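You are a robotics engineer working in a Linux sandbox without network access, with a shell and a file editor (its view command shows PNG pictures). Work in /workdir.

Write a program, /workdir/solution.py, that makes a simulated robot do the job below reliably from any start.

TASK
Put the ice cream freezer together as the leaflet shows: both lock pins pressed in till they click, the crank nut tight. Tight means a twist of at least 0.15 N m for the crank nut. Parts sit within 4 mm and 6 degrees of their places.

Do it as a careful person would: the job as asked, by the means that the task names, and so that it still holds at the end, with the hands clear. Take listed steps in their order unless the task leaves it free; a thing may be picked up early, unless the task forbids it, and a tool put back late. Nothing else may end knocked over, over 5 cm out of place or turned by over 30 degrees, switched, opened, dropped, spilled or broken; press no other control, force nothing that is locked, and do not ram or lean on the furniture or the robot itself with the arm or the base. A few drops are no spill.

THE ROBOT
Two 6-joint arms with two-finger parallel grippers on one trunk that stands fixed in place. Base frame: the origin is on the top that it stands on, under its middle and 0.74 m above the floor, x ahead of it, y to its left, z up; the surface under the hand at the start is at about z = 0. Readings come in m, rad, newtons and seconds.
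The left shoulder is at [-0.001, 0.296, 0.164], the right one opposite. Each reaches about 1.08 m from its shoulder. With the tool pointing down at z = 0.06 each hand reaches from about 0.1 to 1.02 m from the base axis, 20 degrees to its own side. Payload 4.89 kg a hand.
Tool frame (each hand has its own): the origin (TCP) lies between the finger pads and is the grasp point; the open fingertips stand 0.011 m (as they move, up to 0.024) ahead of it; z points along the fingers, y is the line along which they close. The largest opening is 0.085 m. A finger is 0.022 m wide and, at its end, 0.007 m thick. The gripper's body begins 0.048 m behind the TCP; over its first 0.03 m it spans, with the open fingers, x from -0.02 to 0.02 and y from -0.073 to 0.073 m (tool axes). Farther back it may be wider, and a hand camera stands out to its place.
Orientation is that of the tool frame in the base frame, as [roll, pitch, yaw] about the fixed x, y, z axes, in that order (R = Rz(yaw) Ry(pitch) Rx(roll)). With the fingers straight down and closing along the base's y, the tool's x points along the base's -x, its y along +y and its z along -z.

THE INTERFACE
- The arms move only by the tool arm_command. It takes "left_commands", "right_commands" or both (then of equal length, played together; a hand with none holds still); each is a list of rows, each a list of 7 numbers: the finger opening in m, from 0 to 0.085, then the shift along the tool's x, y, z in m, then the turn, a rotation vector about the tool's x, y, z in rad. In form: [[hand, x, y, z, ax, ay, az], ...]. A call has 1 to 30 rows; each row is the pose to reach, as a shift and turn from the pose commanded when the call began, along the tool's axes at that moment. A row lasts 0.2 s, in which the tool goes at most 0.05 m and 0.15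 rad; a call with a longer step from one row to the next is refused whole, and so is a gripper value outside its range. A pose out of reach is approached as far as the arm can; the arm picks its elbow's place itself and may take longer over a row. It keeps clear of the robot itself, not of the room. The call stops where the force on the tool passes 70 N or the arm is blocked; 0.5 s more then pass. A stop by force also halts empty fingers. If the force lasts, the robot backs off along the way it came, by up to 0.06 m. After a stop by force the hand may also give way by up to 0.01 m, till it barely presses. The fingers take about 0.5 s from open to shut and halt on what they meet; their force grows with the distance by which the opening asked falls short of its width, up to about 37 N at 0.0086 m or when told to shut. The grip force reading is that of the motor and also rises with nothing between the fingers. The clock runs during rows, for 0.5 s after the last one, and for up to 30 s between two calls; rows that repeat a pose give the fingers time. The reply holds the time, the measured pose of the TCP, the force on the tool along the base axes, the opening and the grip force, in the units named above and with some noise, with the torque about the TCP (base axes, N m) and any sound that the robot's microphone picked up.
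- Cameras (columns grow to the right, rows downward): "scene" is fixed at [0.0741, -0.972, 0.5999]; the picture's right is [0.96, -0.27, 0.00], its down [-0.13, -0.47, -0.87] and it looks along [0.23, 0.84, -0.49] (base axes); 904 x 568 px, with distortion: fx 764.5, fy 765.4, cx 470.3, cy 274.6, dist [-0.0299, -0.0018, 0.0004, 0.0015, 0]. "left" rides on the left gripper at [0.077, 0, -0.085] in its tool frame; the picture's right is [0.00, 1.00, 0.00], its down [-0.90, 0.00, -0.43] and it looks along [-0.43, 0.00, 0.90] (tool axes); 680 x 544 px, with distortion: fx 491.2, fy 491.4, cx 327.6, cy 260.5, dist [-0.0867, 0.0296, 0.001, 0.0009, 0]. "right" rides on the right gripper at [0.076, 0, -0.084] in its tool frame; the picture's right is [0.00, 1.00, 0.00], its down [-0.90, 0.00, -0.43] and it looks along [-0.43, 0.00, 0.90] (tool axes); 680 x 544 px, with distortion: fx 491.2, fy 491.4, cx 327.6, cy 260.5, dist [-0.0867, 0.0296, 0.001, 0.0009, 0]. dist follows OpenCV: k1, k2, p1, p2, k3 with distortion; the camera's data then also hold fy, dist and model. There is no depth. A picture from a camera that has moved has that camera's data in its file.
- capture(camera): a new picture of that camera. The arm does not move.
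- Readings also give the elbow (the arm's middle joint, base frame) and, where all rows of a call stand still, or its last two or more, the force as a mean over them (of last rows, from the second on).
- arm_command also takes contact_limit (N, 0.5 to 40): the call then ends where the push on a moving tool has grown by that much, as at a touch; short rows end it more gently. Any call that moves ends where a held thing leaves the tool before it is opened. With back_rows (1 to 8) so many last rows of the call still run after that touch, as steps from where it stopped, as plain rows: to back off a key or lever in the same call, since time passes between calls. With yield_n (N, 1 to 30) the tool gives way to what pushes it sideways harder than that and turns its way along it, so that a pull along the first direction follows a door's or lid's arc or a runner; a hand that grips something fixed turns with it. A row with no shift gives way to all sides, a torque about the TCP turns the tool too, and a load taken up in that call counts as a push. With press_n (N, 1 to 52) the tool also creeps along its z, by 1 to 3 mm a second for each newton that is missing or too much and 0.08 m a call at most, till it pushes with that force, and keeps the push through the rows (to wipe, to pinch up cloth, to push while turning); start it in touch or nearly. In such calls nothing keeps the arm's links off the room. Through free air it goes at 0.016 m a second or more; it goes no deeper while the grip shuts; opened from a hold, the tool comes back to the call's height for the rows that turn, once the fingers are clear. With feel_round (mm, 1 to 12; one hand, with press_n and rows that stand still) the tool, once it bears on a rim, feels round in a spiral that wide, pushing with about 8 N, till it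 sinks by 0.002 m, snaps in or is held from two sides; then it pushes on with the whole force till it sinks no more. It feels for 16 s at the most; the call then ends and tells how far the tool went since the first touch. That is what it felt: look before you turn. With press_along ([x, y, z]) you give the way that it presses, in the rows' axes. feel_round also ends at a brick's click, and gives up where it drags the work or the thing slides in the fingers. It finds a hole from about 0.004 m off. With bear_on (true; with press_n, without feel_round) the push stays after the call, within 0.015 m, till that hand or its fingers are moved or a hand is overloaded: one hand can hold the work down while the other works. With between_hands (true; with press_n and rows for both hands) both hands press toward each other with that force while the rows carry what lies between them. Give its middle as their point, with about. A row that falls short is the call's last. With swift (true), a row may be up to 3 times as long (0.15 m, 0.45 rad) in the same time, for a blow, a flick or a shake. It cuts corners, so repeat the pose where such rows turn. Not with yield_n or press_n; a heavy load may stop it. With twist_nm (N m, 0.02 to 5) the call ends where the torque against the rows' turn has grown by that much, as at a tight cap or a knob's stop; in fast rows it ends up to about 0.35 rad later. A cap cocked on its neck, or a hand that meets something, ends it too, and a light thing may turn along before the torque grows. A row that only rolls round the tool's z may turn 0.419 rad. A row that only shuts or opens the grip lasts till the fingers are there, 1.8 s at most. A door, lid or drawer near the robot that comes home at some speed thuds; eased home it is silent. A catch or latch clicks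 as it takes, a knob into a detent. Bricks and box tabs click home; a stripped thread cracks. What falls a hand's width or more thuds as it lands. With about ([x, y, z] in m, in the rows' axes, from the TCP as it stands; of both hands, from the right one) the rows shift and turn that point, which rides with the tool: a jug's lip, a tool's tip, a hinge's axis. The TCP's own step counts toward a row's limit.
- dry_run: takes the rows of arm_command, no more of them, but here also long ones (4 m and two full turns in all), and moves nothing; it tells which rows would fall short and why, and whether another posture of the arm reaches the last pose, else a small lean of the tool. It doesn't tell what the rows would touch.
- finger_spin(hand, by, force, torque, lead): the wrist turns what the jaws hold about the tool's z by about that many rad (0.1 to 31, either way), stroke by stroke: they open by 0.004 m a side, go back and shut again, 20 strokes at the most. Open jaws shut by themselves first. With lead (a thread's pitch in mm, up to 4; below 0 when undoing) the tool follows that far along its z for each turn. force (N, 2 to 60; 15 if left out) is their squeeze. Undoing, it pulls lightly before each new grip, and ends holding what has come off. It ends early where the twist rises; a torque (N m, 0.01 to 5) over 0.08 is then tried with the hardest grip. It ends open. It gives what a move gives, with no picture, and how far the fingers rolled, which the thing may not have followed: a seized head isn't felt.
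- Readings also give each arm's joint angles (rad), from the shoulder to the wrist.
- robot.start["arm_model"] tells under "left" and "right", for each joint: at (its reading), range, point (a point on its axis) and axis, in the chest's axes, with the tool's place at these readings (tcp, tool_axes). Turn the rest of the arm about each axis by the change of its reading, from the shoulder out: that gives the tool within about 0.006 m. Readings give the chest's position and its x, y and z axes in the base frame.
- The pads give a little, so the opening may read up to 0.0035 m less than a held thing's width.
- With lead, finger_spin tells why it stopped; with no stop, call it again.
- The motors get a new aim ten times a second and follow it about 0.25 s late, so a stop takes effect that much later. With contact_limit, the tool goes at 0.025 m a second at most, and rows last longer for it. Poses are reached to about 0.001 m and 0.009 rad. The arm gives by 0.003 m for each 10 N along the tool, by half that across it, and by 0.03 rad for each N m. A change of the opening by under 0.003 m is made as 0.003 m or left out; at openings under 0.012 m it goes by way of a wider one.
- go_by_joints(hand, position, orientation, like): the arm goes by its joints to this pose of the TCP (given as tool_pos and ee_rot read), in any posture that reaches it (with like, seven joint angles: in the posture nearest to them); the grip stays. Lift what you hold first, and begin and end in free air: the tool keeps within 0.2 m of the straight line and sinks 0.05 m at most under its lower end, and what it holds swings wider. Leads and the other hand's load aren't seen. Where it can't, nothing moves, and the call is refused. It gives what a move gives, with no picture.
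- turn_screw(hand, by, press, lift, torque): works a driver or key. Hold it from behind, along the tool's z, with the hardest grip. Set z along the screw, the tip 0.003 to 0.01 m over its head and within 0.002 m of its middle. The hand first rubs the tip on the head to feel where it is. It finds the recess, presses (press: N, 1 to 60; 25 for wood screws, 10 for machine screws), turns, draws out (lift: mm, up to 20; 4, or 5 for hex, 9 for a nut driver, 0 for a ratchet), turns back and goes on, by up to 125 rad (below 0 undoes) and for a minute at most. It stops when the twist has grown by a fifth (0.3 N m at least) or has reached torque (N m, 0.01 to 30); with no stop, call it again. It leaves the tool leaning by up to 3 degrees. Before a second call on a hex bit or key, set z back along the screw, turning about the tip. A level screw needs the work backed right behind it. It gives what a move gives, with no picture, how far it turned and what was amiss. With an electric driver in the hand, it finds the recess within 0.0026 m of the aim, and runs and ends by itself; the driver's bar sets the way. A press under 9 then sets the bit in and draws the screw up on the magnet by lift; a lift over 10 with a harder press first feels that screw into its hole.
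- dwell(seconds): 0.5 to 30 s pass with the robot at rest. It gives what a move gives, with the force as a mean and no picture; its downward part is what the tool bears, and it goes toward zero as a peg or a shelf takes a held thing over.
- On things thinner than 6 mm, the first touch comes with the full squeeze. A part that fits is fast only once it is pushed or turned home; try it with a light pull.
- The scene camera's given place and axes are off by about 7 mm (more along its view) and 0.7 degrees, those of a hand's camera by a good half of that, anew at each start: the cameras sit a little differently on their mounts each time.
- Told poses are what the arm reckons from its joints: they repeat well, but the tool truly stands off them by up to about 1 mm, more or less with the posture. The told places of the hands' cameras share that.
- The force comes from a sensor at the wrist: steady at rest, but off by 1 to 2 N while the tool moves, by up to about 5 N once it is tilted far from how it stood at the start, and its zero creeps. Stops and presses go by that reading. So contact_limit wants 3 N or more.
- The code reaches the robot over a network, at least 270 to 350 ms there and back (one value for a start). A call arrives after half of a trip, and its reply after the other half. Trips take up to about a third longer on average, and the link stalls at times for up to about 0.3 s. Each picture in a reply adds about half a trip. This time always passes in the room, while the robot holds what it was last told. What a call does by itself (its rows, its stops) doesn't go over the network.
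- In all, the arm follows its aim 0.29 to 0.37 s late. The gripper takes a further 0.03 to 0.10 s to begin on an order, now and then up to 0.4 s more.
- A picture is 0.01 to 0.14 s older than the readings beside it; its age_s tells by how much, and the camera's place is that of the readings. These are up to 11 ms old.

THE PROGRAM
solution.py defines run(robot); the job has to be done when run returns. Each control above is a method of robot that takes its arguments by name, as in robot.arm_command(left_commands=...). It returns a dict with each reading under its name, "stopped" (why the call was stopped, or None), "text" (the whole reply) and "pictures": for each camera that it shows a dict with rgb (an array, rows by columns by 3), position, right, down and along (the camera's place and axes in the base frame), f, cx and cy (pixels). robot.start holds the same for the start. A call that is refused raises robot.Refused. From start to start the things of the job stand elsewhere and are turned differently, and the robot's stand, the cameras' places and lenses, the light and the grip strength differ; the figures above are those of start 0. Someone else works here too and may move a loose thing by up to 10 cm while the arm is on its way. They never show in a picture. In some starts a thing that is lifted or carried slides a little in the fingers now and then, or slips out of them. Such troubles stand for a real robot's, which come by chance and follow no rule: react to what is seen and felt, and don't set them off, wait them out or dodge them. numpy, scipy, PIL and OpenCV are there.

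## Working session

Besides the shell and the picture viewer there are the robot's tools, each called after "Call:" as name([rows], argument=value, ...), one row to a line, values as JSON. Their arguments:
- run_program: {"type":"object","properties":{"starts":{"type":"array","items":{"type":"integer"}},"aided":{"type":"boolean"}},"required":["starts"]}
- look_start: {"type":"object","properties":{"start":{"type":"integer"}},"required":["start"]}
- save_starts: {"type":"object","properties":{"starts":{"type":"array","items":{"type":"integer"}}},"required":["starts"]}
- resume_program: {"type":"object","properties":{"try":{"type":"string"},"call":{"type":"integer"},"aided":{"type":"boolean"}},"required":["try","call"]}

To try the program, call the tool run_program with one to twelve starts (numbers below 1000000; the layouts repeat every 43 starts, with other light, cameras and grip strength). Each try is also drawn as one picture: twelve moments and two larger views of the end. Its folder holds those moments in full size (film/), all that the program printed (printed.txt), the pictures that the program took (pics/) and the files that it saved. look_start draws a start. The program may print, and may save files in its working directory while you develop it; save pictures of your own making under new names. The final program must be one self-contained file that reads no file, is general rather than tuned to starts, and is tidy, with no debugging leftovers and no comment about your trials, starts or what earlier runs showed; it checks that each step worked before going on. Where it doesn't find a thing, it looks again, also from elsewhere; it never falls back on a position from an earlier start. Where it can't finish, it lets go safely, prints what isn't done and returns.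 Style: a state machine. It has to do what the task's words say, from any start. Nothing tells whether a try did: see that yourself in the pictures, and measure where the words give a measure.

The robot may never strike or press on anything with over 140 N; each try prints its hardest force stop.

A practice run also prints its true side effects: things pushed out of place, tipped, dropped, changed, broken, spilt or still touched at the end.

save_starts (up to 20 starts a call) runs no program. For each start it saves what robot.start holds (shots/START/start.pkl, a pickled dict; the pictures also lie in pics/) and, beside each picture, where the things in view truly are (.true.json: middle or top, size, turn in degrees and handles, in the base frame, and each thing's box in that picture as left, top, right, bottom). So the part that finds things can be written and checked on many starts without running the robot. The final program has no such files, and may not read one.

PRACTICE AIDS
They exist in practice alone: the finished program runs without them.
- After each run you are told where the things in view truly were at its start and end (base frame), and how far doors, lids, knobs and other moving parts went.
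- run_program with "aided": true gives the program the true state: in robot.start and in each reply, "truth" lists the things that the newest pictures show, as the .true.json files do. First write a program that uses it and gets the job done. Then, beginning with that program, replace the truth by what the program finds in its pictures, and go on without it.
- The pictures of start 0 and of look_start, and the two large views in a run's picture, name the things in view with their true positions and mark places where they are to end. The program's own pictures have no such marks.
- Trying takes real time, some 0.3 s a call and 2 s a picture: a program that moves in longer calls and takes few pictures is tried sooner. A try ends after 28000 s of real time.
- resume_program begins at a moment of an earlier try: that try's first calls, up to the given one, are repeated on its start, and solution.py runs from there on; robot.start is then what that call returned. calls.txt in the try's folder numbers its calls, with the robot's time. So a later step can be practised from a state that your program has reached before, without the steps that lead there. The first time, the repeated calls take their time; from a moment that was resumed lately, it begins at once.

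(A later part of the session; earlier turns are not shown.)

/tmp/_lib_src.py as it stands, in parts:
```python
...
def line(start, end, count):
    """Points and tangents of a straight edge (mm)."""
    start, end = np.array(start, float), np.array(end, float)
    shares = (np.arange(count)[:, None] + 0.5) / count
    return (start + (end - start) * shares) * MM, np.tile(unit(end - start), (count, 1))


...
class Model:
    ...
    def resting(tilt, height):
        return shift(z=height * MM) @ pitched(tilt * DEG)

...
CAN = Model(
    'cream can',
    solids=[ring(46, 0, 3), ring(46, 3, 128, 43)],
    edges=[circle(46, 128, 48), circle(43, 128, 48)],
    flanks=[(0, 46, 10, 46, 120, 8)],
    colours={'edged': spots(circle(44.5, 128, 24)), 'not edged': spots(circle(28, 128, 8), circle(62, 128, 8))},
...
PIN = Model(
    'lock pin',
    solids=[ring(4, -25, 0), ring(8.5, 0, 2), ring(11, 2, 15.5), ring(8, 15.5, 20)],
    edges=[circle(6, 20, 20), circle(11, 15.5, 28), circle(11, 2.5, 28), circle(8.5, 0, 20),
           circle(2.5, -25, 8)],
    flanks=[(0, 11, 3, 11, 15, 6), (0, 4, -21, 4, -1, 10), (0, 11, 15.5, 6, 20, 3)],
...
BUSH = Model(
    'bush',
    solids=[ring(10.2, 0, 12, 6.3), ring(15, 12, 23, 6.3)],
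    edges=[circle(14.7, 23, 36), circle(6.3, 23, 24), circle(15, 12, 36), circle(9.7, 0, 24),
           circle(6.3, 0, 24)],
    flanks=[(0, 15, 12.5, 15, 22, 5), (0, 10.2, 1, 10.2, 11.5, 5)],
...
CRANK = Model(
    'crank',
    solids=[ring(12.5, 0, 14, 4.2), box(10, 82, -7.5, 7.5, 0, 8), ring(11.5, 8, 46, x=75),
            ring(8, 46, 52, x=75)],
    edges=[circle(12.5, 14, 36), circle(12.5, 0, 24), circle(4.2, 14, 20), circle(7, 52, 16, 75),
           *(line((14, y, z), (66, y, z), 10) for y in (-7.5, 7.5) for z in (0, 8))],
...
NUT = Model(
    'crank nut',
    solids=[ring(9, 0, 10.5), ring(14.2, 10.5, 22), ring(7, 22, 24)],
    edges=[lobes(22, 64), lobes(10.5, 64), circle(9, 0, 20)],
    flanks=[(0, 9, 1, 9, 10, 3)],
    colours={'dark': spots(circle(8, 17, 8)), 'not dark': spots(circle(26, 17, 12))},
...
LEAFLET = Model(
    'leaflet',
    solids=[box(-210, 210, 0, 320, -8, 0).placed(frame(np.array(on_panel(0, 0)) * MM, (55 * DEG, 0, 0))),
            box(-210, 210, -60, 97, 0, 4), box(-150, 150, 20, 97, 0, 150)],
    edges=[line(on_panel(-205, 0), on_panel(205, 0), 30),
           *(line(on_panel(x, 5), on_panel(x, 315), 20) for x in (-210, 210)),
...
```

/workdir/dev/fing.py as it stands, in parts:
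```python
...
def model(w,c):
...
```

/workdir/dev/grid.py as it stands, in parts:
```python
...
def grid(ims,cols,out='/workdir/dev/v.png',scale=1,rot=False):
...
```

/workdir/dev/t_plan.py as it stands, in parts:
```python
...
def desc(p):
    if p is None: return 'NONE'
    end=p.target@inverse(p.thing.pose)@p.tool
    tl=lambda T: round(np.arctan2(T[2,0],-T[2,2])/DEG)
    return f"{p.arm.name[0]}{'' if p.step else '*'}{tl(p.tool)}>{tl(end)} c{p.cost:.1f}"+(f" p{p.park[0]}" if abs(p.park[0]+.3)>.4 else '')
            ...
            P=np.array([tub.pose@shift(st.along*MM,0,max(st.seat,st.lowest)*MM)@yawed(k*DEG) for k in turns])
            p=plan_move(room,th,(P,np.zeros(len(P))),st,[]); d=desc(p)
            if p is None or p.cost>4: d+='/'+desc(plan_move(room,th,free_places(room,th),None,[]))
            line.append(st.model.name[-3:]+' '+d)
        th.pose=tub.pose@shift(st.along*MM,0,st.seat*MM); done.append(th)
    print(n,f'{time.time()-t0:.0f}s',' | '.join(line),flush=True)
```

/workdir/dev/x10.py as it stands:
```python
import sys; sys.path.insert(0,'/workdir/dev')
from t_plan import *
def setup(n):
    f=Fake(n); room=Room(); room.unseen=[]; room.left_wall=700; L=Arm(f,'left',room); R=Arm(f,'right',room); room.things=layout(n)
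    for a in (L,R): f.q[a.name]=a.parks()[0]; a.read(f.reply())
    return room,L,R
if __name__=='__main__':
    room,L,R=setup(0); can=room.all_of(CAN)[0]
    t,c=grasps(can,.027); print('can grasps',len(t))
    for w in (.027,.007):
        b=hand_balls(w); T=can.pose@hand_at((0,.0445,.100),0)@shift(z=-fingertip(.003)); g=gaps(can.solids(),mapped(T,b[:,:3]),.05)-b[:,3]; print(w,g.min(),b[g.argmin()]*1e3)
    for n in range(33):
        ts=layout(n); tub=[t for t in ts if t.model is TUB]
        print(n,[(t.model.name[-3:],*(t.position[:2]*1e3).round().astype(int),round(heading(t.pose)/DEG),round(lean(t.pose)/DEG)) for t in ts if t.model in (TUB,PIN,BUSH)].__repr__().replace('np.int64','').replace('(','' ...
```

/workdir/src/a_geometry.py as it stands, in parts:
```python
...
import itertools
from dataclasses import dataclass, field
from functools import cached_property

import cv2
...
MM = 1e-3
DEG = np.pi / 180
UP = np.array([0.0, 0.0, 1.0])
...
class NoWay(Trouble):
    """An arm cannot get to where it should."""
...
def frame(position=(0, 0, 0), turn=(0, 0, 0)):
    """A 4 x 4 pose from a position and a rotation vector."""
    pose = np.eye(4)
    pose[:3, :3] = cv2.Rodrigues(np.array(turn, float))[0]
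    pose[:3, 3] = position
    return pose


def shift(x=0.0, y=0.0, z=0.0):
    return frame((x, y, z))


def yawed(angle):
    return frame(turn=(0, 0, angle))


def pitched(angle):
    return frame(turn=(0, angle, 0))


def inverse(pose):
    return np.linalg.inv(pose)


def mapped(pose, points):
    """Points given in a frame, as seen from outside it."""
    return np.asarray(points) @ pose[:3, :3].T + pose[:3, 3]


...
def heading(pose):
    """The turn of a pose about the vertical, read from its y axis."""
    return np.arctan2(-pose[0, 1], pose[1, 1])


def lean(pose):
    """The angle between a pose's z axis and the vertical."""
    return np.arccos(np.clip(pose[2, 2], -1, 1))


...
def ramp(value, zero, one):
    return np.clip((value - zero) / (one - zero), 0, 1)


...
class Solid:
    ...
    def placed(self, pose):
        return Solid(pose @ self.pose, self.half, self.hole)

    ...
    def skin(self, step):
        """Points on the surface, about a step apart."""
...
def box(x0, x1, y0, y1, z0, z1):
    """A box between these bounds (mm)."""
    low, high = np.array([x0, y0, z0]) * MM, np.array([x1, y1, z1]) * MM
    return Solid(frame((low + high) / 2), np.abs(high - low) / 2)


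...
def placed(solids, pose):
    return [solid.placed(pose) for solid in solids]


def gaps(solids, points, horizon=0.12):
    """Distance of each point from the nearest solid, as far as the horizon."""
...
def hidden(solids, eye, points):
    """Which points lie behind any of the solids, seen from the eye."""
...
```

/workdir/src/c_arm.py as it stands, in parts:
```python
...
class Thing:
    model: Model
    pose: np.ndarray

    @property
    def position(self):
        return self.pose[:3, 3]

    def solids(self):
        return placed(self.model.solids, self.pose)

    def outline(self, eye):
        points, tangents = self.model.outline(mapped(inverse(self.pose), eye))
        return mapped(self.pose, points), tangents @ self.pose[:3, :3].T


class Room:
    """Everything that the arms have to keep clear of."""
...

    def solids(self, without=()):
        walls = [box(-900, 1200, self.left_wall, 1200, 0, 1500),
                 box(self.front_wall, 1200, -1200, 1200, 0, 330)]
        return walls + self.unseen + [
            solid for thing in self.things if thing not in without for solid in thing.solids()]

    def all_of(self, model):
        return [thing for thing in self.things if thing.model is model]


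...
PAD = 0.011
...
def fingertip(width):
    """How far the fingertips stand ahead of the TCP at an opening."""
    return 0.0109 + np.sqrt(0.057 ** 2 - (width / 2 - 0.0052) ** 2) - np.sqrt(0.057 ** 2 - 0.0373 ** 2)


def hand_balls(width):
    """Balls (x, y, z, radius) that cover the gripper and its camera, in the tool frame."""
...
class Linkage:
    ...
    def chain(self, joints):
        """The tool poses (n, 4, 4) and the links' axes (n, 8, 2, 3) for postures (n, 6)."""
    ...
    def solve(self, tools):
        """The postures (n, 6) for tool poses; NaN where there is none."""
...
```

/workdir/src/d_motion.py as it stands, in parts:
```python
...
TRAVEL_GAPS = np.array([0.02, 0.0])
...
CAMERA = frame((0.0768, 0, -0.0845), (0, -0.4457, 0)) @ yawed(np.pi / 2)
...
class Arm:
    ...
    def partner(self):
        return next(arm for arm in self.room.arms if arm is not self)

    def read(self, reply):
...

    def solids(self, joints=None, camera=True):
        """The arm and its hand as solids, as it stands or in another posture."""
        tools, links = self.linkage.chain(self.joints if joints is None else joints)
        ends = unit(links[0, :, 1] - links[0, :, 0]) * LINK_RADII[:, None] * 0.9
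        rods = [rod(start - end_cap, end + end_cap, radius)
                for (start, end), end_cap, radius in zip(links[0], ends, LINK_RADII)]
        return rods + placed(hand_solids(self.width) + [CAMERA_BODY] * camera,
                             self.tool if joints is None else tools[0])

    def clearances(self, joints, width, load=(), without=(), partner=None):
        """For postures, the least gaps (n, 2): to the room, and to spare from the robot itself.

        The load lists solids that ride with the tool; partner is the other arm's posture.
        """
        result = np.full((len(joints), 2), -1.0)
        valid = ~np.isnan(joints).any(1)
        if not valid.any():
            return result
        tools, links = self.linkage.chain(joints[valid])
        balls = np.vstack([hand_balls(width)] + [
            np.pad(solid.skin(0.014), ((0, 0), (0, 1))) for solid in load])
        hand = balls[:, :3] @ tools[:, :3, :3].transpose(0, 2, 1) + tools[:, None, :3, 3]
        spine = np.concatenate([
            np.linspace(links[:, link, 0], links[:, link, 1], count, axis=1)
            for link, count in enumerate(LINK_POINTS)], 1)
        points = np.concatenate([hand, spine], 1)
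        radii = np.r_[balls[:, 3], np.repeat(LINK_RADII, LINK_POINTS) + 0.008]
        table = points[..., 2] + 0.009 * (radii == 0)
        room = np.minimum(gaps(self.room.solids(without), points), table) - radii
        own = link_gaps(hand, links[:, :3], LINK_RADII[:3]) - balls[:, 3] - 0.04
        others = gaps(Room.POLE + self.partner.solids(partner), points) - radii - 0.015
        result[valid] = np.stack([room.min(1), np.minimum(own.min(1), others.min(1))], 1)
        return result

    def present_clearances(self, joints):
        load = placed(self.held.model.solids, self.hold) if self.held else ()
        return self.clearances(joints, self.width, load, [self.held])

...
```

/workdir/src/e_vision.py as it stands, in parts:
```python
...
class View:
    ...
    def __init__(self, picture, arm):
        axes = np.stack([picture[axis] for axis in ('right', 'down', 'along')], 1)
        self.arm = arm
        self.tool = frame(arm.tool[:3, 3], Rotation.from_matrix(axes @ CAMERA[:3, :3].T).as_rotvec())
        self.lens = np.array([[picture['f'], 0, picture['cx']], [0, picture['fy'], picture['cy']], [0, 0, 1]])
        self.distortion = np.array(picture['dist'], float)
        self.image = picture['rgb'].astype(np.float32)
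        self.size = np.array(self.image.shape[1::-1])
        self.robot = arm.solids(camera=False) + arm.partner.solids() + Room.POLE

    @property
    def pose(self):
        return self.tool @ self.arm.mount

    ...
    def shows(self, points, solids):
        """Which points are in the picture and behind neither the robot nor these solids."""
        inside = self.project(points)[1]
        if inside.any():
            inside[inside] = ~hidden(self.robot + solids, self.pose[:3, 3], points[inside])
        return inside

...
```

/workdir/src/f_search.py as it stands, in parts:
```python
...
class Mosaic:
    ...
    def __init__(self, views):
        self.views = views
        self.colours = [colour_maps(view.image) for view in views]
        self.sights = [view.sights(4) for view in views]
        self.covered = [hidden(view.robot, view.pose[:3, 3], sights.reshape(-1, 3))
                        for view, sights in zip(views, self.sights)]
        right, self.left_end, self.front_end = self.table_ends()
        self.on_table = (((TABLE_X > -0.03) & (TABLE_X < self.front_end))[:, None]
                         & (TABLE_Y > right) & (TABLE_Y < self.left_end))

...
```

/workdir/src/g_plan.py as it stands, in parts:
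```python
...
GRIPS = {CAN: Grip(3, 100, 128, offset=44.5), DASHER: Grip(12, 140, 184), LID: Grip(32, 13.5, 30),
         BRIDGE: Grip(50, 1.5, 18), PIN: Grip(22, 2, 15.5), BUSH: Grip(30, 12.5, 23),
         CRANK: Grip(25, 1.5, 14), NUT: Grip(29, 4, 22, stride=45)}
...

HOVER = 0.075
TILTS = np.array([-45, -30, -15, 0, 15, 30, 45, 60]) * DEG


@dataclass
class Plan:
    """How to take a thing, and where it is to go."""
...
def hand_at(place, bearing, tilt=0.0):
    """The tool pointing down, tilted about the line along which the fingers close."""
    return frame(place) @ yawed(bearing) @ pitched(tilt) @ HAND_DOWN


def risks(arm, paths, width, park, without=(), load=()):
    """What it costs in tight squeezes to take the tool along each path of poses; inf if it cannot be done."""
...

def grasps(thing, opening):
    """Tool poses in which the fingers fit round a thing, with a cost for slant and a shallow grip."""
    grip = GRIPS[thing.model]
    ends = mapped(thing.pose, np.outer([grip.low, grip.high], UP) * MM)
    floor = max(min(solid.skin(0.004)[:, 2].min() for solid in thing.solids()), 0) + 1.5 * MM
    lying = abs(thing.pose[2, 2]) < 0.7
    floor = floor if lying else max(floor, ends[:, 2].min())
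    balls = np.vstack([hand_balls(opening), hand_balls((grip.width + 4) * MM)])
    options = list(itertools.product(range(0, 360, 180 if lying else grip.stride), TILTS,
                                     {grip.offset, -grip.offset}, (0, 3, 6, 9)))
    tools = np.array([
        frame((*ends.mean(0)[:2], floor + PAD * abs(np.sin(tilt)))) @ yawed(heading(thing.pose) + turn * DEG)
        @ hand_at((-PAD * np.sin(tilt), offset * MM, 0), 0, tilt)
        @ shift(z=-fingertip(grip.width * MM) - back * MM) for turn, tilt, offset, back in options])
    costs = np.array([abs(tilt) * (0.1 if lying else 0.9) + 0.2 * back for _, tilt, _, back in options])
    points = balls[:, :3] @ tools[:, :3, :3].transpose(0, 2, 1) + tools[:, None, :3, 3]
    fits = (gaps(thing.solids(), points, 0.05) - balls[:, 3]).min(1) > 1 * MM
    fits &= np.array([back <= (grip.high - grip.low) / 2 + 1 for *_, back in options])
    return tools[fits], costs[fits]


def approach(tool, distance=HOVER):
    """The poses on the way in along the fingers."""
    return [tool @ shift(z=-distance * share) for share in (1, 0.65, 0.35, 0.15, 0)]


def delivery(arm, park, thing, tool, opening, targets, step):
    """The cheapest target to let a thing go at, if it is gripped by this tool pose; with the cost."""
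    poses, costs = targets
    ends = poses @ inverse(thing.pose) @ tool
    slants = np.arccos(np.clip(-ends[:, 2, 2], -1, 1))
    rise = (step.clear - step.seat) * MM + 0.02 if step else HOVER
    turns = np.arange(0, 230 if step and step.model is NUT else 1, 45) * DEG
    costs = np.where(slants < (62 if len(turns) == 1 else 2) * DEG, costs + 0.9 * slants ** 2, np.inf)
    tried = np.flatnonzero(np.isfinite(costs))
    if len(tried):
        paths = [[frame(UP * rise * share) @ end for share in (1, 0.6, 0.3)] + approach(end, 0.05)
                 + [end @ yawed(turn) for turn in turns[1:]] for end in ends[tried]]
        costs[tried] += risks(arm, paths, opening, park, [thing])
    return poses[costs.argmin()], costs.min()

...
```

View /workdir/dev/v.png

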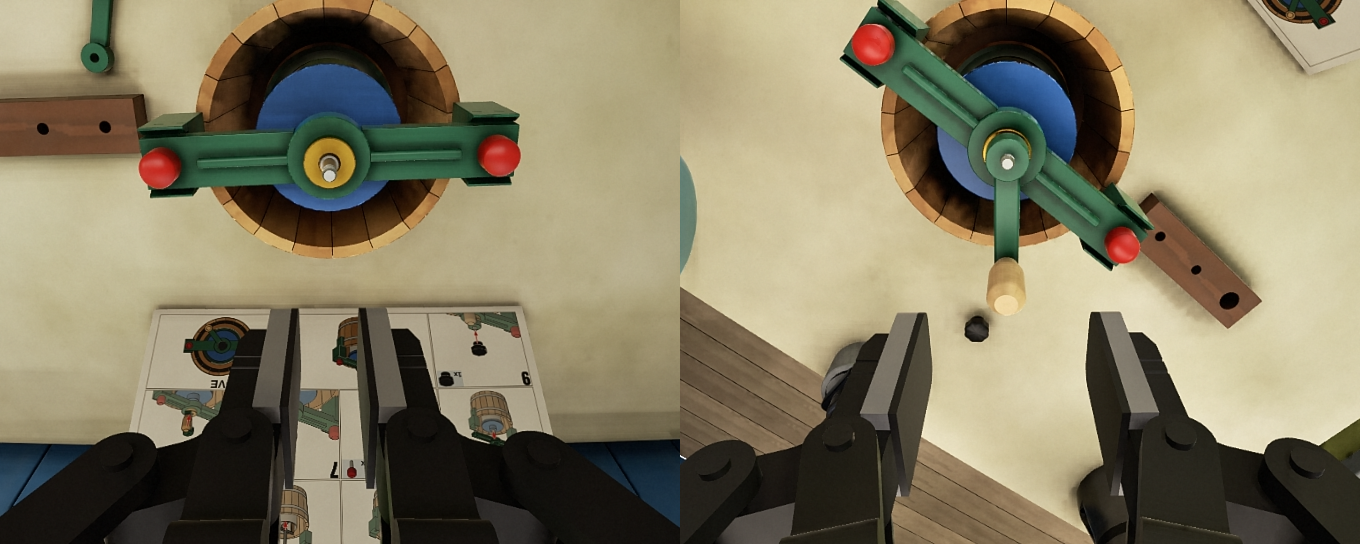

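```bash
cd /workdir && python - <<'EOF'
import re
p='src/a_geometry.py'; s=open(p).read()
s=s.replace("from dataclasses import dataclass, field\n","from dataclasses import dataclass, field\nfrom enum import Enum\n")
open(p,'w').write(s)

p='src/c_arm.py'; s=open(p).read()
s=s.replace('''    def solids(self, without=()):
        walls = [box(-900, 1200, self.left_wall, 1200, 0, 1500),
                 box(self.front_wall, 1200, -1200, 1200, 0, 330)]
        return walls + self.unseen + [
            solid for thing in self.things if thing not in without for solid in thing.solids()]
''','''    def solids(self, without=()):
        return [solid for thing in self.things if thing not in without for solid in thing.solids()]

    def obstacles(self, without=()):
        walls = [box(-900, 1200, self.left_wall, 1200, 0, 1500),
                 box(self.front_wall, 1200, -1200, 1200, 0, 330)]
        return walls + self.unseen + self.solids(without)
''')
open(p,'w').write(s)

p='src/d_motion.py'; s=open(p).read()
s=s.replace('''        table = points[..., 2] + 0.009 * (radii == 0)
        room = np.minimum(gaps(self.room.solids(without), points), table) - radii
''','''        table = points[..., 2] + np.minimum(5 * points[..., 2], 0.008) * (radii == 0)
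        room = np.minimum(gaps(self.room.obstacles(without), points), table) - radii
''')
s=s.replace('''    def solids(self, joints=None, camera=True):''','''    @property
    def load(self):
        """The solids of what is held, in the tool frame."""
        return placed(self.held.model.solids, self.hold) if self.held else []

    def solids(self, joints=None, camera=True):''')
s=s.replace('''        load = placed(self.held.model.solids, self.hold) if self.held else ()
        return self.clearances(joints, self.width, load, [self.held])''','''        return self.clearances(joints, self.width, self.load, [self.held])''')
open(p,'w').write(s)

p='src/e_vision.py'; s=open(p).read()
s=s.replace('''        self.robot = arm.solids(camera=False) + arm.partner.solids() + Room.POLE

''','''        self.robot = arm.solids(camera=False) + arm.partner.solids() + Room.POLE
        self.load = placed(arm.load, arm.tool)

''')
s=s.replace('''        """Which points are in the picture and behind neither the robot nor these solids."""''','''        """Which points are in the picture and behind neither the robot, its load, nor these solids."""''')
s=s.replace("~hidden(self.robot + solids,","~hidden(self.robot + self.load + solids,")
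open(p,'w').write(s)

p='src/f_search.py'; s=open(p).read()
s=s.replace("hidden(view.robot, view.pose","hidden(view.robot + view.load, view.pose")
open(p,'w').write(s)

p='src/g_plan.py'; s=open(p).read()
s=s[:s.index('def grasps(')]+'''def grasps(thing, opening):
    """Sets of tool poses in which the fingers fit round a thing, with a cost for slant and a shallow grip."""
    grip = GRIPS[thing.model]
    ends = mapped(thing.pose, np.outer([grip.low, grip.high], UP) * MM)
    floor = max(min(solid.skin(0.004)[:, 2].min() for solid in thing.solids()), 0) + 1.5 * MM
    lying = abs(thing.pose[2, 2]) < 0.7
    floor = floor if lying else max(floor, ends[:, 2].min())
    balls = np.vstack([hand_balls(opening), hand_balls((grip.width + 6) * MM)])
    for tilt, back in itertools.product(TILTS, np.arange(0, min((grip.high - grip.low) / 2 + 1, 10), 3)):
        tools = np.array([
            frame((*ends.mean(0)[:2], floor + PAD * abs(np.sin(tilt)))) @ yawed(heading(thing.pose) + turn * DEG)
            @ hand_at((-PAD * np.sin(tilt), offset * MM, 0), 0, tilt)
            @ shift(z=-fingertip(grip.width * MM) - back * MM)
            for turn in range(0, 360, 180 if lying else grip.stride) for offset in {grip.offset, -grip.offset}])
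        points = balls[:, :3] @ tools[:, :3, :3].transpose(0, 2, 1) + tools[:, None, :3, 3]
        fits = (gaps(thing.solids(), points, 0.05) - balls[:, 3]).min(1) > 1 * MM
        if fits.any():
            yield tools[fits], abs(tilt) * (0.1 if lying else 0.9) + 0.2 * back


def approach(tool, distance=HOVER):
    """The poses on the way in along the fingers."""
    return [tool @ shift(z=-distance * share) for share in (1, 0.65, 0.35, 0.15, 0)]


def delivery(arm, park, thing, tool, opening, targets, step):
    """The cheapest target to let a thing go at, if it is gripped by this tool pose; with the cost."""
    poses, costs = targets
    ends = poses @ inverse(thing.pose) @ tool
    slants = np.arccos(np.clip(-ends[:, 2, 2], -1, 1))
    rise = (step.clear - step.seat) * MM + 0.02 if step else HOVER
    turns = np.arange(0, 230 if step and step.model is NUT else 1, 45) * DEG
    costs = np.where(slants < (64 if len(turns) == 1 else 5) * DEG, costs + 0.9 * slants ** 2, np.inf)
    tried = np.flatnonzero(np.isfinite(costs))
    if len(tried):
        paths = [[frame(UP * rise * share) @ end for share in (1, 0.6, 0.3)] + approach(end, 0.05)
                 + [end @ yawed(turn) for turn in turns[1:]] for end in ends[tried]]
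        costs[tried] += risks(arm, paths, opening, park, [thing])
    return poses[costs.argmin()], costs.min()


def plan_move(room, thing, targets, step, rank, banned):
    """The best way to bring a thing to one of some targets (poses and costs), or None.

    The idle arm takes its park of this rank. Banned lists arms with tool poses that have failed.
    """
    parks = {arm: arm.partner.parks() for arm in room.arms}
    options = [(cost + extra + np.linalg.norm(thing.position - arm.linkage.shoulder), arm, opening, tools)
               for spare, extra in ([(0.024, 0)] if thing.model is CAN else [(0.014, 0), (0.007, 0.6)])
               for opening in [GRIPS[thing.model].width * MM + spare]
               for tools, cost in grasps(thing, opening) for arm in room.arms if len(parks[arm]) > rank]
    best, least = None, np.inf
    for cost, arm, opening, tools in sorted(options, key=lambda option: option[0]):
        if cost > least - 0.3:
            break
        park = parks[arm][rank]
        paths = [approach(tool) + [frame(UP * HOVER * share) @ tool for share in (0.3, 0.6, 1)] for tool in tools]
        totals = cost + risks(arm, paths, opening, park, [thing])
        for total, tool in sorted(zip(totals, tools), key=lambda entry: entry[0])[:12]:
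            if total < least - 0.2 and not any(
                    arm is other and np.abs(tool - pose).max() < 0.2 for other, pose in banned):
                target, more = delivery(arm, park, thing, tool, opening, targets, step)
                if total + more < least:
                    least = total + more
                    best = Plan(least, arm, park, thing, tool, opening, target, step)
    return best


def free_places(room, thing):
    """Poses, with costs, in which a thing could be set down where it is easy to take again."""
    places = np.array([(x, y, 0.01) for x in np.arange(0.22, 0.6, 0.03) for y in np.arange(-0.46, 0.47, 0.03)])
    solids = room.obstacles([thing]) + Room.POLE
    spare = gaps(solids, places, 0.3) - thing.model.radius
    headroom = gaps(solids, places + 0.13 * UP, 0.3) - thing.model.radius
    reach = np.min([np.linalg.norm((places - arm.linkage.shoulder)[:, :2], axis=1) for arm in room.arms], 0)
    costs = (2 * ramp(spare, 0.07, 0.02) + ramp(headroom, 0.11, 0.04) + 2 * ramp(reach, 0.36, 0.25)
             + np.linalg.norm(places - thing.position, axis=1))
    best = []
    for index in np.argsort(costs):
        if spare[index] > 0.02 and len(best) < 4 and all(
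                np.linalg.norm(places[index] - places[other]) > 0.07 for other in best):
            best.append(index)
    rests = [rest for rest in thing.model.rests if rest[0] != 180]
    rest = min(rests, key=lambda rest: abs(rest[0] * DEG - lean(thing.pose)))
    poses = [shift(*places[index, :2]) @ yawed(turn * DEG) @ thing.model.resting(*rest)
             for index in best for turn in range(0, 360, 30)]
    return np.reshape(poses, (-1, 4, 4)), np.repeat(costs[best], 12)


def plan_regrasp(room, thing, targets, step, rank, banned):
    """The best way to set a thing down such that it can be fitted from there, or None."""
    poses, costs = free_places(room, thing)
    now, fallback = thing.pose, None
    for _ in range(6):
        plan = plan_move(room, thing, (poses, costs), None, rank, banned) if len(poses) else None
        if plan is None:
            break
        thing.pose = plan.target
        sequel = plan_move(room, thing, targets, step, rank, [])
        thing.pose = now
        plan.cost += sequel.cost if sequel else 10
        fallback = min([plan, fallback or plan], key=lambda plan: plan.cost)
        if sequel and sequel.cost < 3:
            break
        costs[np.abs(poses - plan.target).max((1, 2)) < 0.05] = np.inf
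    return fallback


def bracing(room, crank):
    """How one hand can hold a crank's knob between its open fingers while the other turns the nut.

    Gives the cost, the holding arm, its tool pose, and the other tool's pose at the start of a stroke.
    """
    forks = [crank.pose @ shift(0.075, 0, 0.035) @ hand_at((0, 0, 0), np.pi + turn * DEG, tilt * DEG)
             @ shift(z=-0.012) for turn in (0, -25, 25) for tilt in (-52, -60, -45)]
    starts = [hand_at((*crank.position[:2], REGRIP), turn * DEG) for turn in range(0, 360, 15)]
    strokes = [[start @ shift(z=-0.06)] + [start @ yawed(turn) for turn in np.linspace(0, STROKE, 5)]
               for start in starts]
    best = np.inf, None, None, None
    for arm in room.arms:
        costs = risks(arm, [approach(fork) for fork in forks], FORK, arm.partner.parks()[0], [crank])
        costs += 0.05 * np.arange(len(forks))
        for index in np.argsort(costs)[:3]:
            if costs[index] < best[0] - 0.5:
                posture = arm.linkage.solve(forks[index])[0]
                totals = costs[index] + risks(arm.partner, strokes, LOOSE, posture, room.all_of(NUT) + [crank])
                if totals.min() < best[0]:
                    best = totals.min(), arm, forks[index], starts[totals.argmin()]
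    return best


def viewpoints(arm, target, distance, turn, aim=0.0):
    """Postures from which the camera sees a point from above, the straightest first.

    The hand heads about as turn says; the point appears by the angle aim above the picture's middle.
    """
    options = [(slant, way, yaw) for slant in (0, 12, 24, 36) for way in range(0, 360 if slant else 1, 45)
               for yaw in range(-180, 180, 30)]
    options.sort(key=lambda option: option[0] + 0.25 * abs(option[2]))
    eyes = np.array([frame(target) @ yawed(way * DEG) @ pitched(slant * DEG) @ shift(z=distance)
                     @ yawed(turn + (yaw - way) * DEG) @ pitched(np.pi - aim) @ yawed(np.pi / 2)
                     for slant, way, yaw in options])
    for some in np.array_split(eyes, 8):
        postures = arm.linkage.solve(some @ inverse(CAMERA))
        clear = (arm.present_clearances(postures) >= TRAVEL_GAPS).all(1)
        for eye, posture in zip(some[clear], postures[clear]):
            robot = arm.solids(posture, camera=False) + arm.partner.solids() + Room.POLE
            if not hidden(robot, eye[:3, 3], np.array([target]))[0]:
                yield posture


def lookout(arm, target, distance, turn, things=()):
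    """Of the first few viewpoints, the one that shows the most of some things past what is held."""
    def worth(entry):
        rank, posture = entry
        tool = arm.linkage.chain(posture)[0][0]
        eye = tool @ CAMERA
        solids = arm.solids(posture, camera=False) + placed(arm.load, tool) + arm.room.solids([arm.held])
        total = 0
        for thing in things:
            points = thing.outline(eye[:3, 3])[0]
            local = mapped(inverse(eye), points)
            inside = (np.abs(local[:, :2]) < local[:, 2:] * (0.62, 0.5)).all(1)
            total += np.log(5 + (inside & ~hidden(solids, eye[:3, 3], points)).sum())
        return total - 0.03 * rank
    postures = viewpoints(arm, target, distance, turn, 17 * DEG if arm.held else 0)
    options = list(enumerate(itertools.islice(postures, 12 if things else 1)))
    if not options:
        raise NoWay(f'the {arm.name} camera has no view of a place')
    return max(options, key=worth)[1]
'''
s=s.replace('''HOVER = 0.075
''','''HOVER = 0.075
FORK = 0.03                          # the opening with which the crank's knob is held
LOOSE = 0.04                         # the opening between strokes on the nut
REGRIP = 0.224 + fingertip(0.029)    # the tool's height for a stroke
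STROKE = 135 * DEG
''')
open(p,'w').write(s)

p='dev/t_plan.py'; s=open(p).read()
s=s.replace("p=plan_move(room,th,(P,np.zeros(len(P))),st,[]); d=desc(p)","p=plan_move(room,th,(P,np.zeros(len(P))),st,0,[]); d=desc(p)")
s=s.replace("desc(plan_move(room,th,free_places(room,th),None,[]))","desc(plan_regrasp(room,th,(P,np.zeros(len(P))),st,0,[]))")
s=s.replace("    print(n,f'{time","""    t1=time.time(); cr=room.all_of(CRANK)[0]; br=[]
    for k in range(0,360,30):
        cr.pose=shift(*tub.position[:2],.205)@yawed(k*DEG); b=bracing(room,cr); br.append('--' if b[1] is None else b[1].name[0]+f'{b[0]:.0f}')
    line.append(' '.join(br)+f' {time.time()-t1:.0f}s')
    print(n,f'{time""")
open(p,'w').write(s)
EOF
export OMP_NUM_THREADS=1 OPENBLAS_NUM_THREADS=1; (python dev/t_plan.py 0 1 2 > /tmp/a.txt 2>&1 &  python dev/t_plan.py 4 6 9 > /tmp/b.txt 2>&1; wait); cat /tmp/a.txt /tmp/b.txt
```

```text
0 23s can l0>0 c1.8 | her l0>0 c0.5 | lid l30>30 c1.0 | dge r0>0 c0.7 | pin r60>-30 c2.8 | pin NONE/l*-15>-15 c3.1 | ush r0>0 c1.5 | ank l0>0 c1.0 | nut r0>0 c0.5 | l1 l0 l0 l1 l0 l0 l0 r0 r0 r0 r0 r0 2s
1 18s can l0>0 c1.8 | her l0>0 c0.4 | lid l30>30 c1.0 | dge r0>0 c0.6 | pin NONE/NONE | pin NONE/r*15>15 c3.1 | ush r60>-9 c3.3 | ank r0>0 c0.9 | nut r0>0 c0.5 | l0 l0 l0 l0 l0 l0 l0 r0 r0 r0 r0 l1 1s
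2 21s can l0>0 c1.7 | her l0>0 c0.3 | lid l30>30 c1.1 | dge r0>0 c0.7 | pin r30>-60 c2.5 | pin r60>-30 c3.2 | ush r0>0 c1.4 | ank r0>0 c1.0 | nut r0>0 c1.7 | l0 l0 l0 l0 l1 l1 l0 r0 r0 r0 r0 l1 2s
4 25s can l0>0 c1.8 | her l0>0 c0.3 | lid l30>30 c1.0 | dge r0>0 c0.8 | pin r-30>60 c2.4 | pin NONE/r*0>0 c2.9 | ush NONE/NONE | ank r15>15 c0.9 | nut l0>0 c1.0 | l0 l0 l0 l0 l0 l0 l1 r0 r0 r0 r0 l1 2s
6 27s can l0>0 c1.8 | her l0>0 c0.4 | lid l30>30 c1.0 | dge r45>45 c4.8/r*45>45 c5.6 | pin NONE/r*0>0 c2.7 | pin l60>-30 c1.7 | ush r-15>-15 c1.9 | ank r0>0 c1.0 | nut NONE/r*-30>-30 c2.0 | l0 l0 l0 l0 -- l0 l1 r0 r0 r0 r0 l1 2s
9 24s can l0>0 c1.8 | her l0>0 c0.5 | lid l30>30 c1.1 | dge r0>0 c0.7 | pin NONE/r*30>30 c4.9 | pin NONE/r*30>30 c3.6 | ush r0>0 c1.5 | ank r0>0 c1.0 | nut NONE/r*-30>-30 c2.1 | l1 l0 l0 l0 l0 l0 l0 r0 r1 r0 r0 r0 1s
```

```bash
cd /workdir && cat > dev/x11.py <<'EOF'
import sys; sys.path.insert(0,'/workdir/dev')
from x10 import *
def why(n,m,k=0):
    room,L,R=setup(n); th=room.all_of(m)[k]; print(n,m.name,th.position,[(t.model.name,t.position[:2],round(heading(t.pose)/DEG)) for t in room.things if t.model is LEAFLET])
    op=GRIPS[m].width*MM+.007
    for tools,c in grasps(th,op):
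        j=R.linkage.solve(tools); cl=R.clearances(j,op,(),[th]); i=np.argmax(cl[:,0]); paths=[approach(t) + [frame(UP * HOVER * s) @ t for s in (0.3, 0.6, 1)] for t in tools]; r=risks(R,paths,op,L.parks()[0],[th])
        i=r.argmin() if np.isfinite(r).any() else i
        d=delivery(R,L.parks()[0],th,tools[i],op,free_places(room,th),None)[1]
        print(' tilt',round(np.arctan2(tools[0][2,0],-tools[0][2,2])/DEG),'c%.1f'%c,'n',len(tools),'cl',cl[i]*1e3,'risk %.1f'%r.min(),'deliv %.1f'%d)
why(1,PIN); why(4,BUSH)
EOF
python dev/x11.py; python -c "
import sys; sys.path.insert(0,'dev'); from grid import *
grid([cv2.imread('shots/%d/pics/000_scene.png'%n)[130:,300:] for n in (1,4)],2)"
```

```text
1 lock pin [ 0.66 -0.18  0.01] [('leaflet', array([0.68, 0.09]), -93)]
 tilt -45 c0.1 n 2 cl [-12.6  37. ] risk inf deliv 2.3
 tilt -45 c0.7 n 2 cl [-15.27  37.  ] risk inf deliv 1.8
 tilt -45 c1.3 n 2 cl [-15.85  37.  ] risk inf deliv 1.3
 tilt -30 c0.1 n 2 cl [-10.46  37.  ] risk inf deliv 0.4
 tilt -30 c0.7 n 2 cl [-9.68 37.  ] risk inf deliv 0.4
 tilt -30 c1.3 n 2 cl [-11.76  37.  ] risk inf deliv 0.4
 tilt -15 c0.0 n 2 cl [-5.26 37.  ] risk inf deliv 0.2
 tilt -15 c0.6 n 2 cl [-5.99 37.  ] risk inf deliv 0.2
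 tilt -15 c1.2 n 2 cl [-6.73 37.  ] risk inf deliv 0.2
 tilt 0 c0.0 n 2 cl [ 3.9 37. ] risk inf deliv 0.1
 tilt 0 c0.6 n 2 cl [ 2.21 37.  ] risk inf deliv 0.1
 tilt 0 c1.2 n 2 cl [ 0.53 37.  ] risk inf deliv 0.1
 tilt 15 c0.0 n 2 cl [ 9.95 37.  ] risk inf deliv 0.2
 tilt 15 c0.6 n 2 cl [12.85 37.  ] risk inf deliv 0.2
 tilt 15 c1.2 n 2 cl [15.75 37.  ] risk inf deliv 0.2
 tilt 30 c0.1 n 2 cl [-10.46  37.  ] risk inf deliv 0.4
 tilt 30 c0.7 n 2 cl [-9.68 37.  ] risk inf deliv 0.4
 tilt 30 c1.3 n 2 cl [-11.76  37.  ] risk inf deliv 0.4
 tilt 45 c0.1 n 2 cl [-12.6  37. ] risk inf deliv 0.8
 tilt 45 c0.7 n 2 cl [-15.27  37.  ] risk inf deliv 0.7
 tilt 45 c1.3 n 2 cl [-15.85  37.  ] risk inf deliv 0.7
 tilt 60 c0.1 n 2 cl [-22.36  37.  ] risk inf deliv 1.7
 tilt 60 c0.7 n 2 cl [-20.75  37.  ] risk inf deliv 1.4
 tilt 60 c1.3 n 2 cl [-19.13  37.  ] risk inf deliv 1.2
4 bush [ 0.57 -0.21  0.02] [('leaflet', array([0.68, 0.01]), -91)]
 tilt -45 c0.7 n 24 cl [ 2.73 37.  ] risk 1.6 deliv inf
 tilt -45 c1.3 n 24 cl [ 4.86 37.  ] risk 1.1 deliv inf
 tilt -45 c1.9 n 24 cl [ 6.98 37.  ] risk 0.6 deliv inf
 tilt -30 c0.5 n 24 cl [10.63 37.  ] risk 0.0 deliv inf
 tilt -30 c1.1 n 24 cl [13.23 37.  ] risk 0.0 deliv inf
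 tilt -30 c1.7 n 24 cl [15.82 37.  ] risk 0.0 deliv inf
 tilt -15 c0.2 n 24 cl [ 9.77 37.  ] risk 0.0 deliv inf
 tilt -15 c0.8 n 24 cl [12.05 37.  ] risk 0.0 deliv inf
 tilt -15 c1.4 n 24 cl [14.32 37.  ] risk 0.0 deliv inf
 tilt 0 c0.0 n 24 cl [10.36 37.  ] risk 0.0 deliv inf
 tilt 0 c0.6 n 24 cl [10.71 37.  ] risk 0.0 deliv inf
 tilt 0 c1.2 n 24 cl [11.83 37.  ] risk 0.0 deliv inf
 tilt 15 c0.2 n 24 cl [10.7 37. ] risk 0.0 deliv inf
 tilt 15 c0.8 n 24 cl [12.81 37.  ] risk 0.0 deliv inf
 tilt 15 c1.4 n 24 cl [13.01 37.  ] risk 0.0 deliv inf
 tilt 30 c0.5 n 24 cl [10.63 37.  ] risk 0.2 deliv inf
 tilt 30 c1.1 n 24 cl [12.99 37.  ] risk 0.2 deliv inf
 tilt 30 c1.7 n 24 cl [ 9.26 37.  ] risk 0.2 deliv inf
 tilt 45 c0.7 n 24 cl [ 9.53 37.  ] risk 0.2 deliv inf
 tilt 45 c1.3 n 24 cl [11.42 37.  ] risk 0.2 deliv inf
 tilt 45 c1.9 n 24 cl [12.83 37.  ] risk 0.2 deliv inf
 tilt 60 c0.9 n 24 cl [ 4.41 37.  ] risk 2.0 deliv inf
 tilt 60 c1.5 n 24 cl [ 4.6 37. ] risk 1.9 deliv inf
 tilt 60 c2.1 n 24 cl [ 7.06 37.  ] risk 1.2 deliv inf
```

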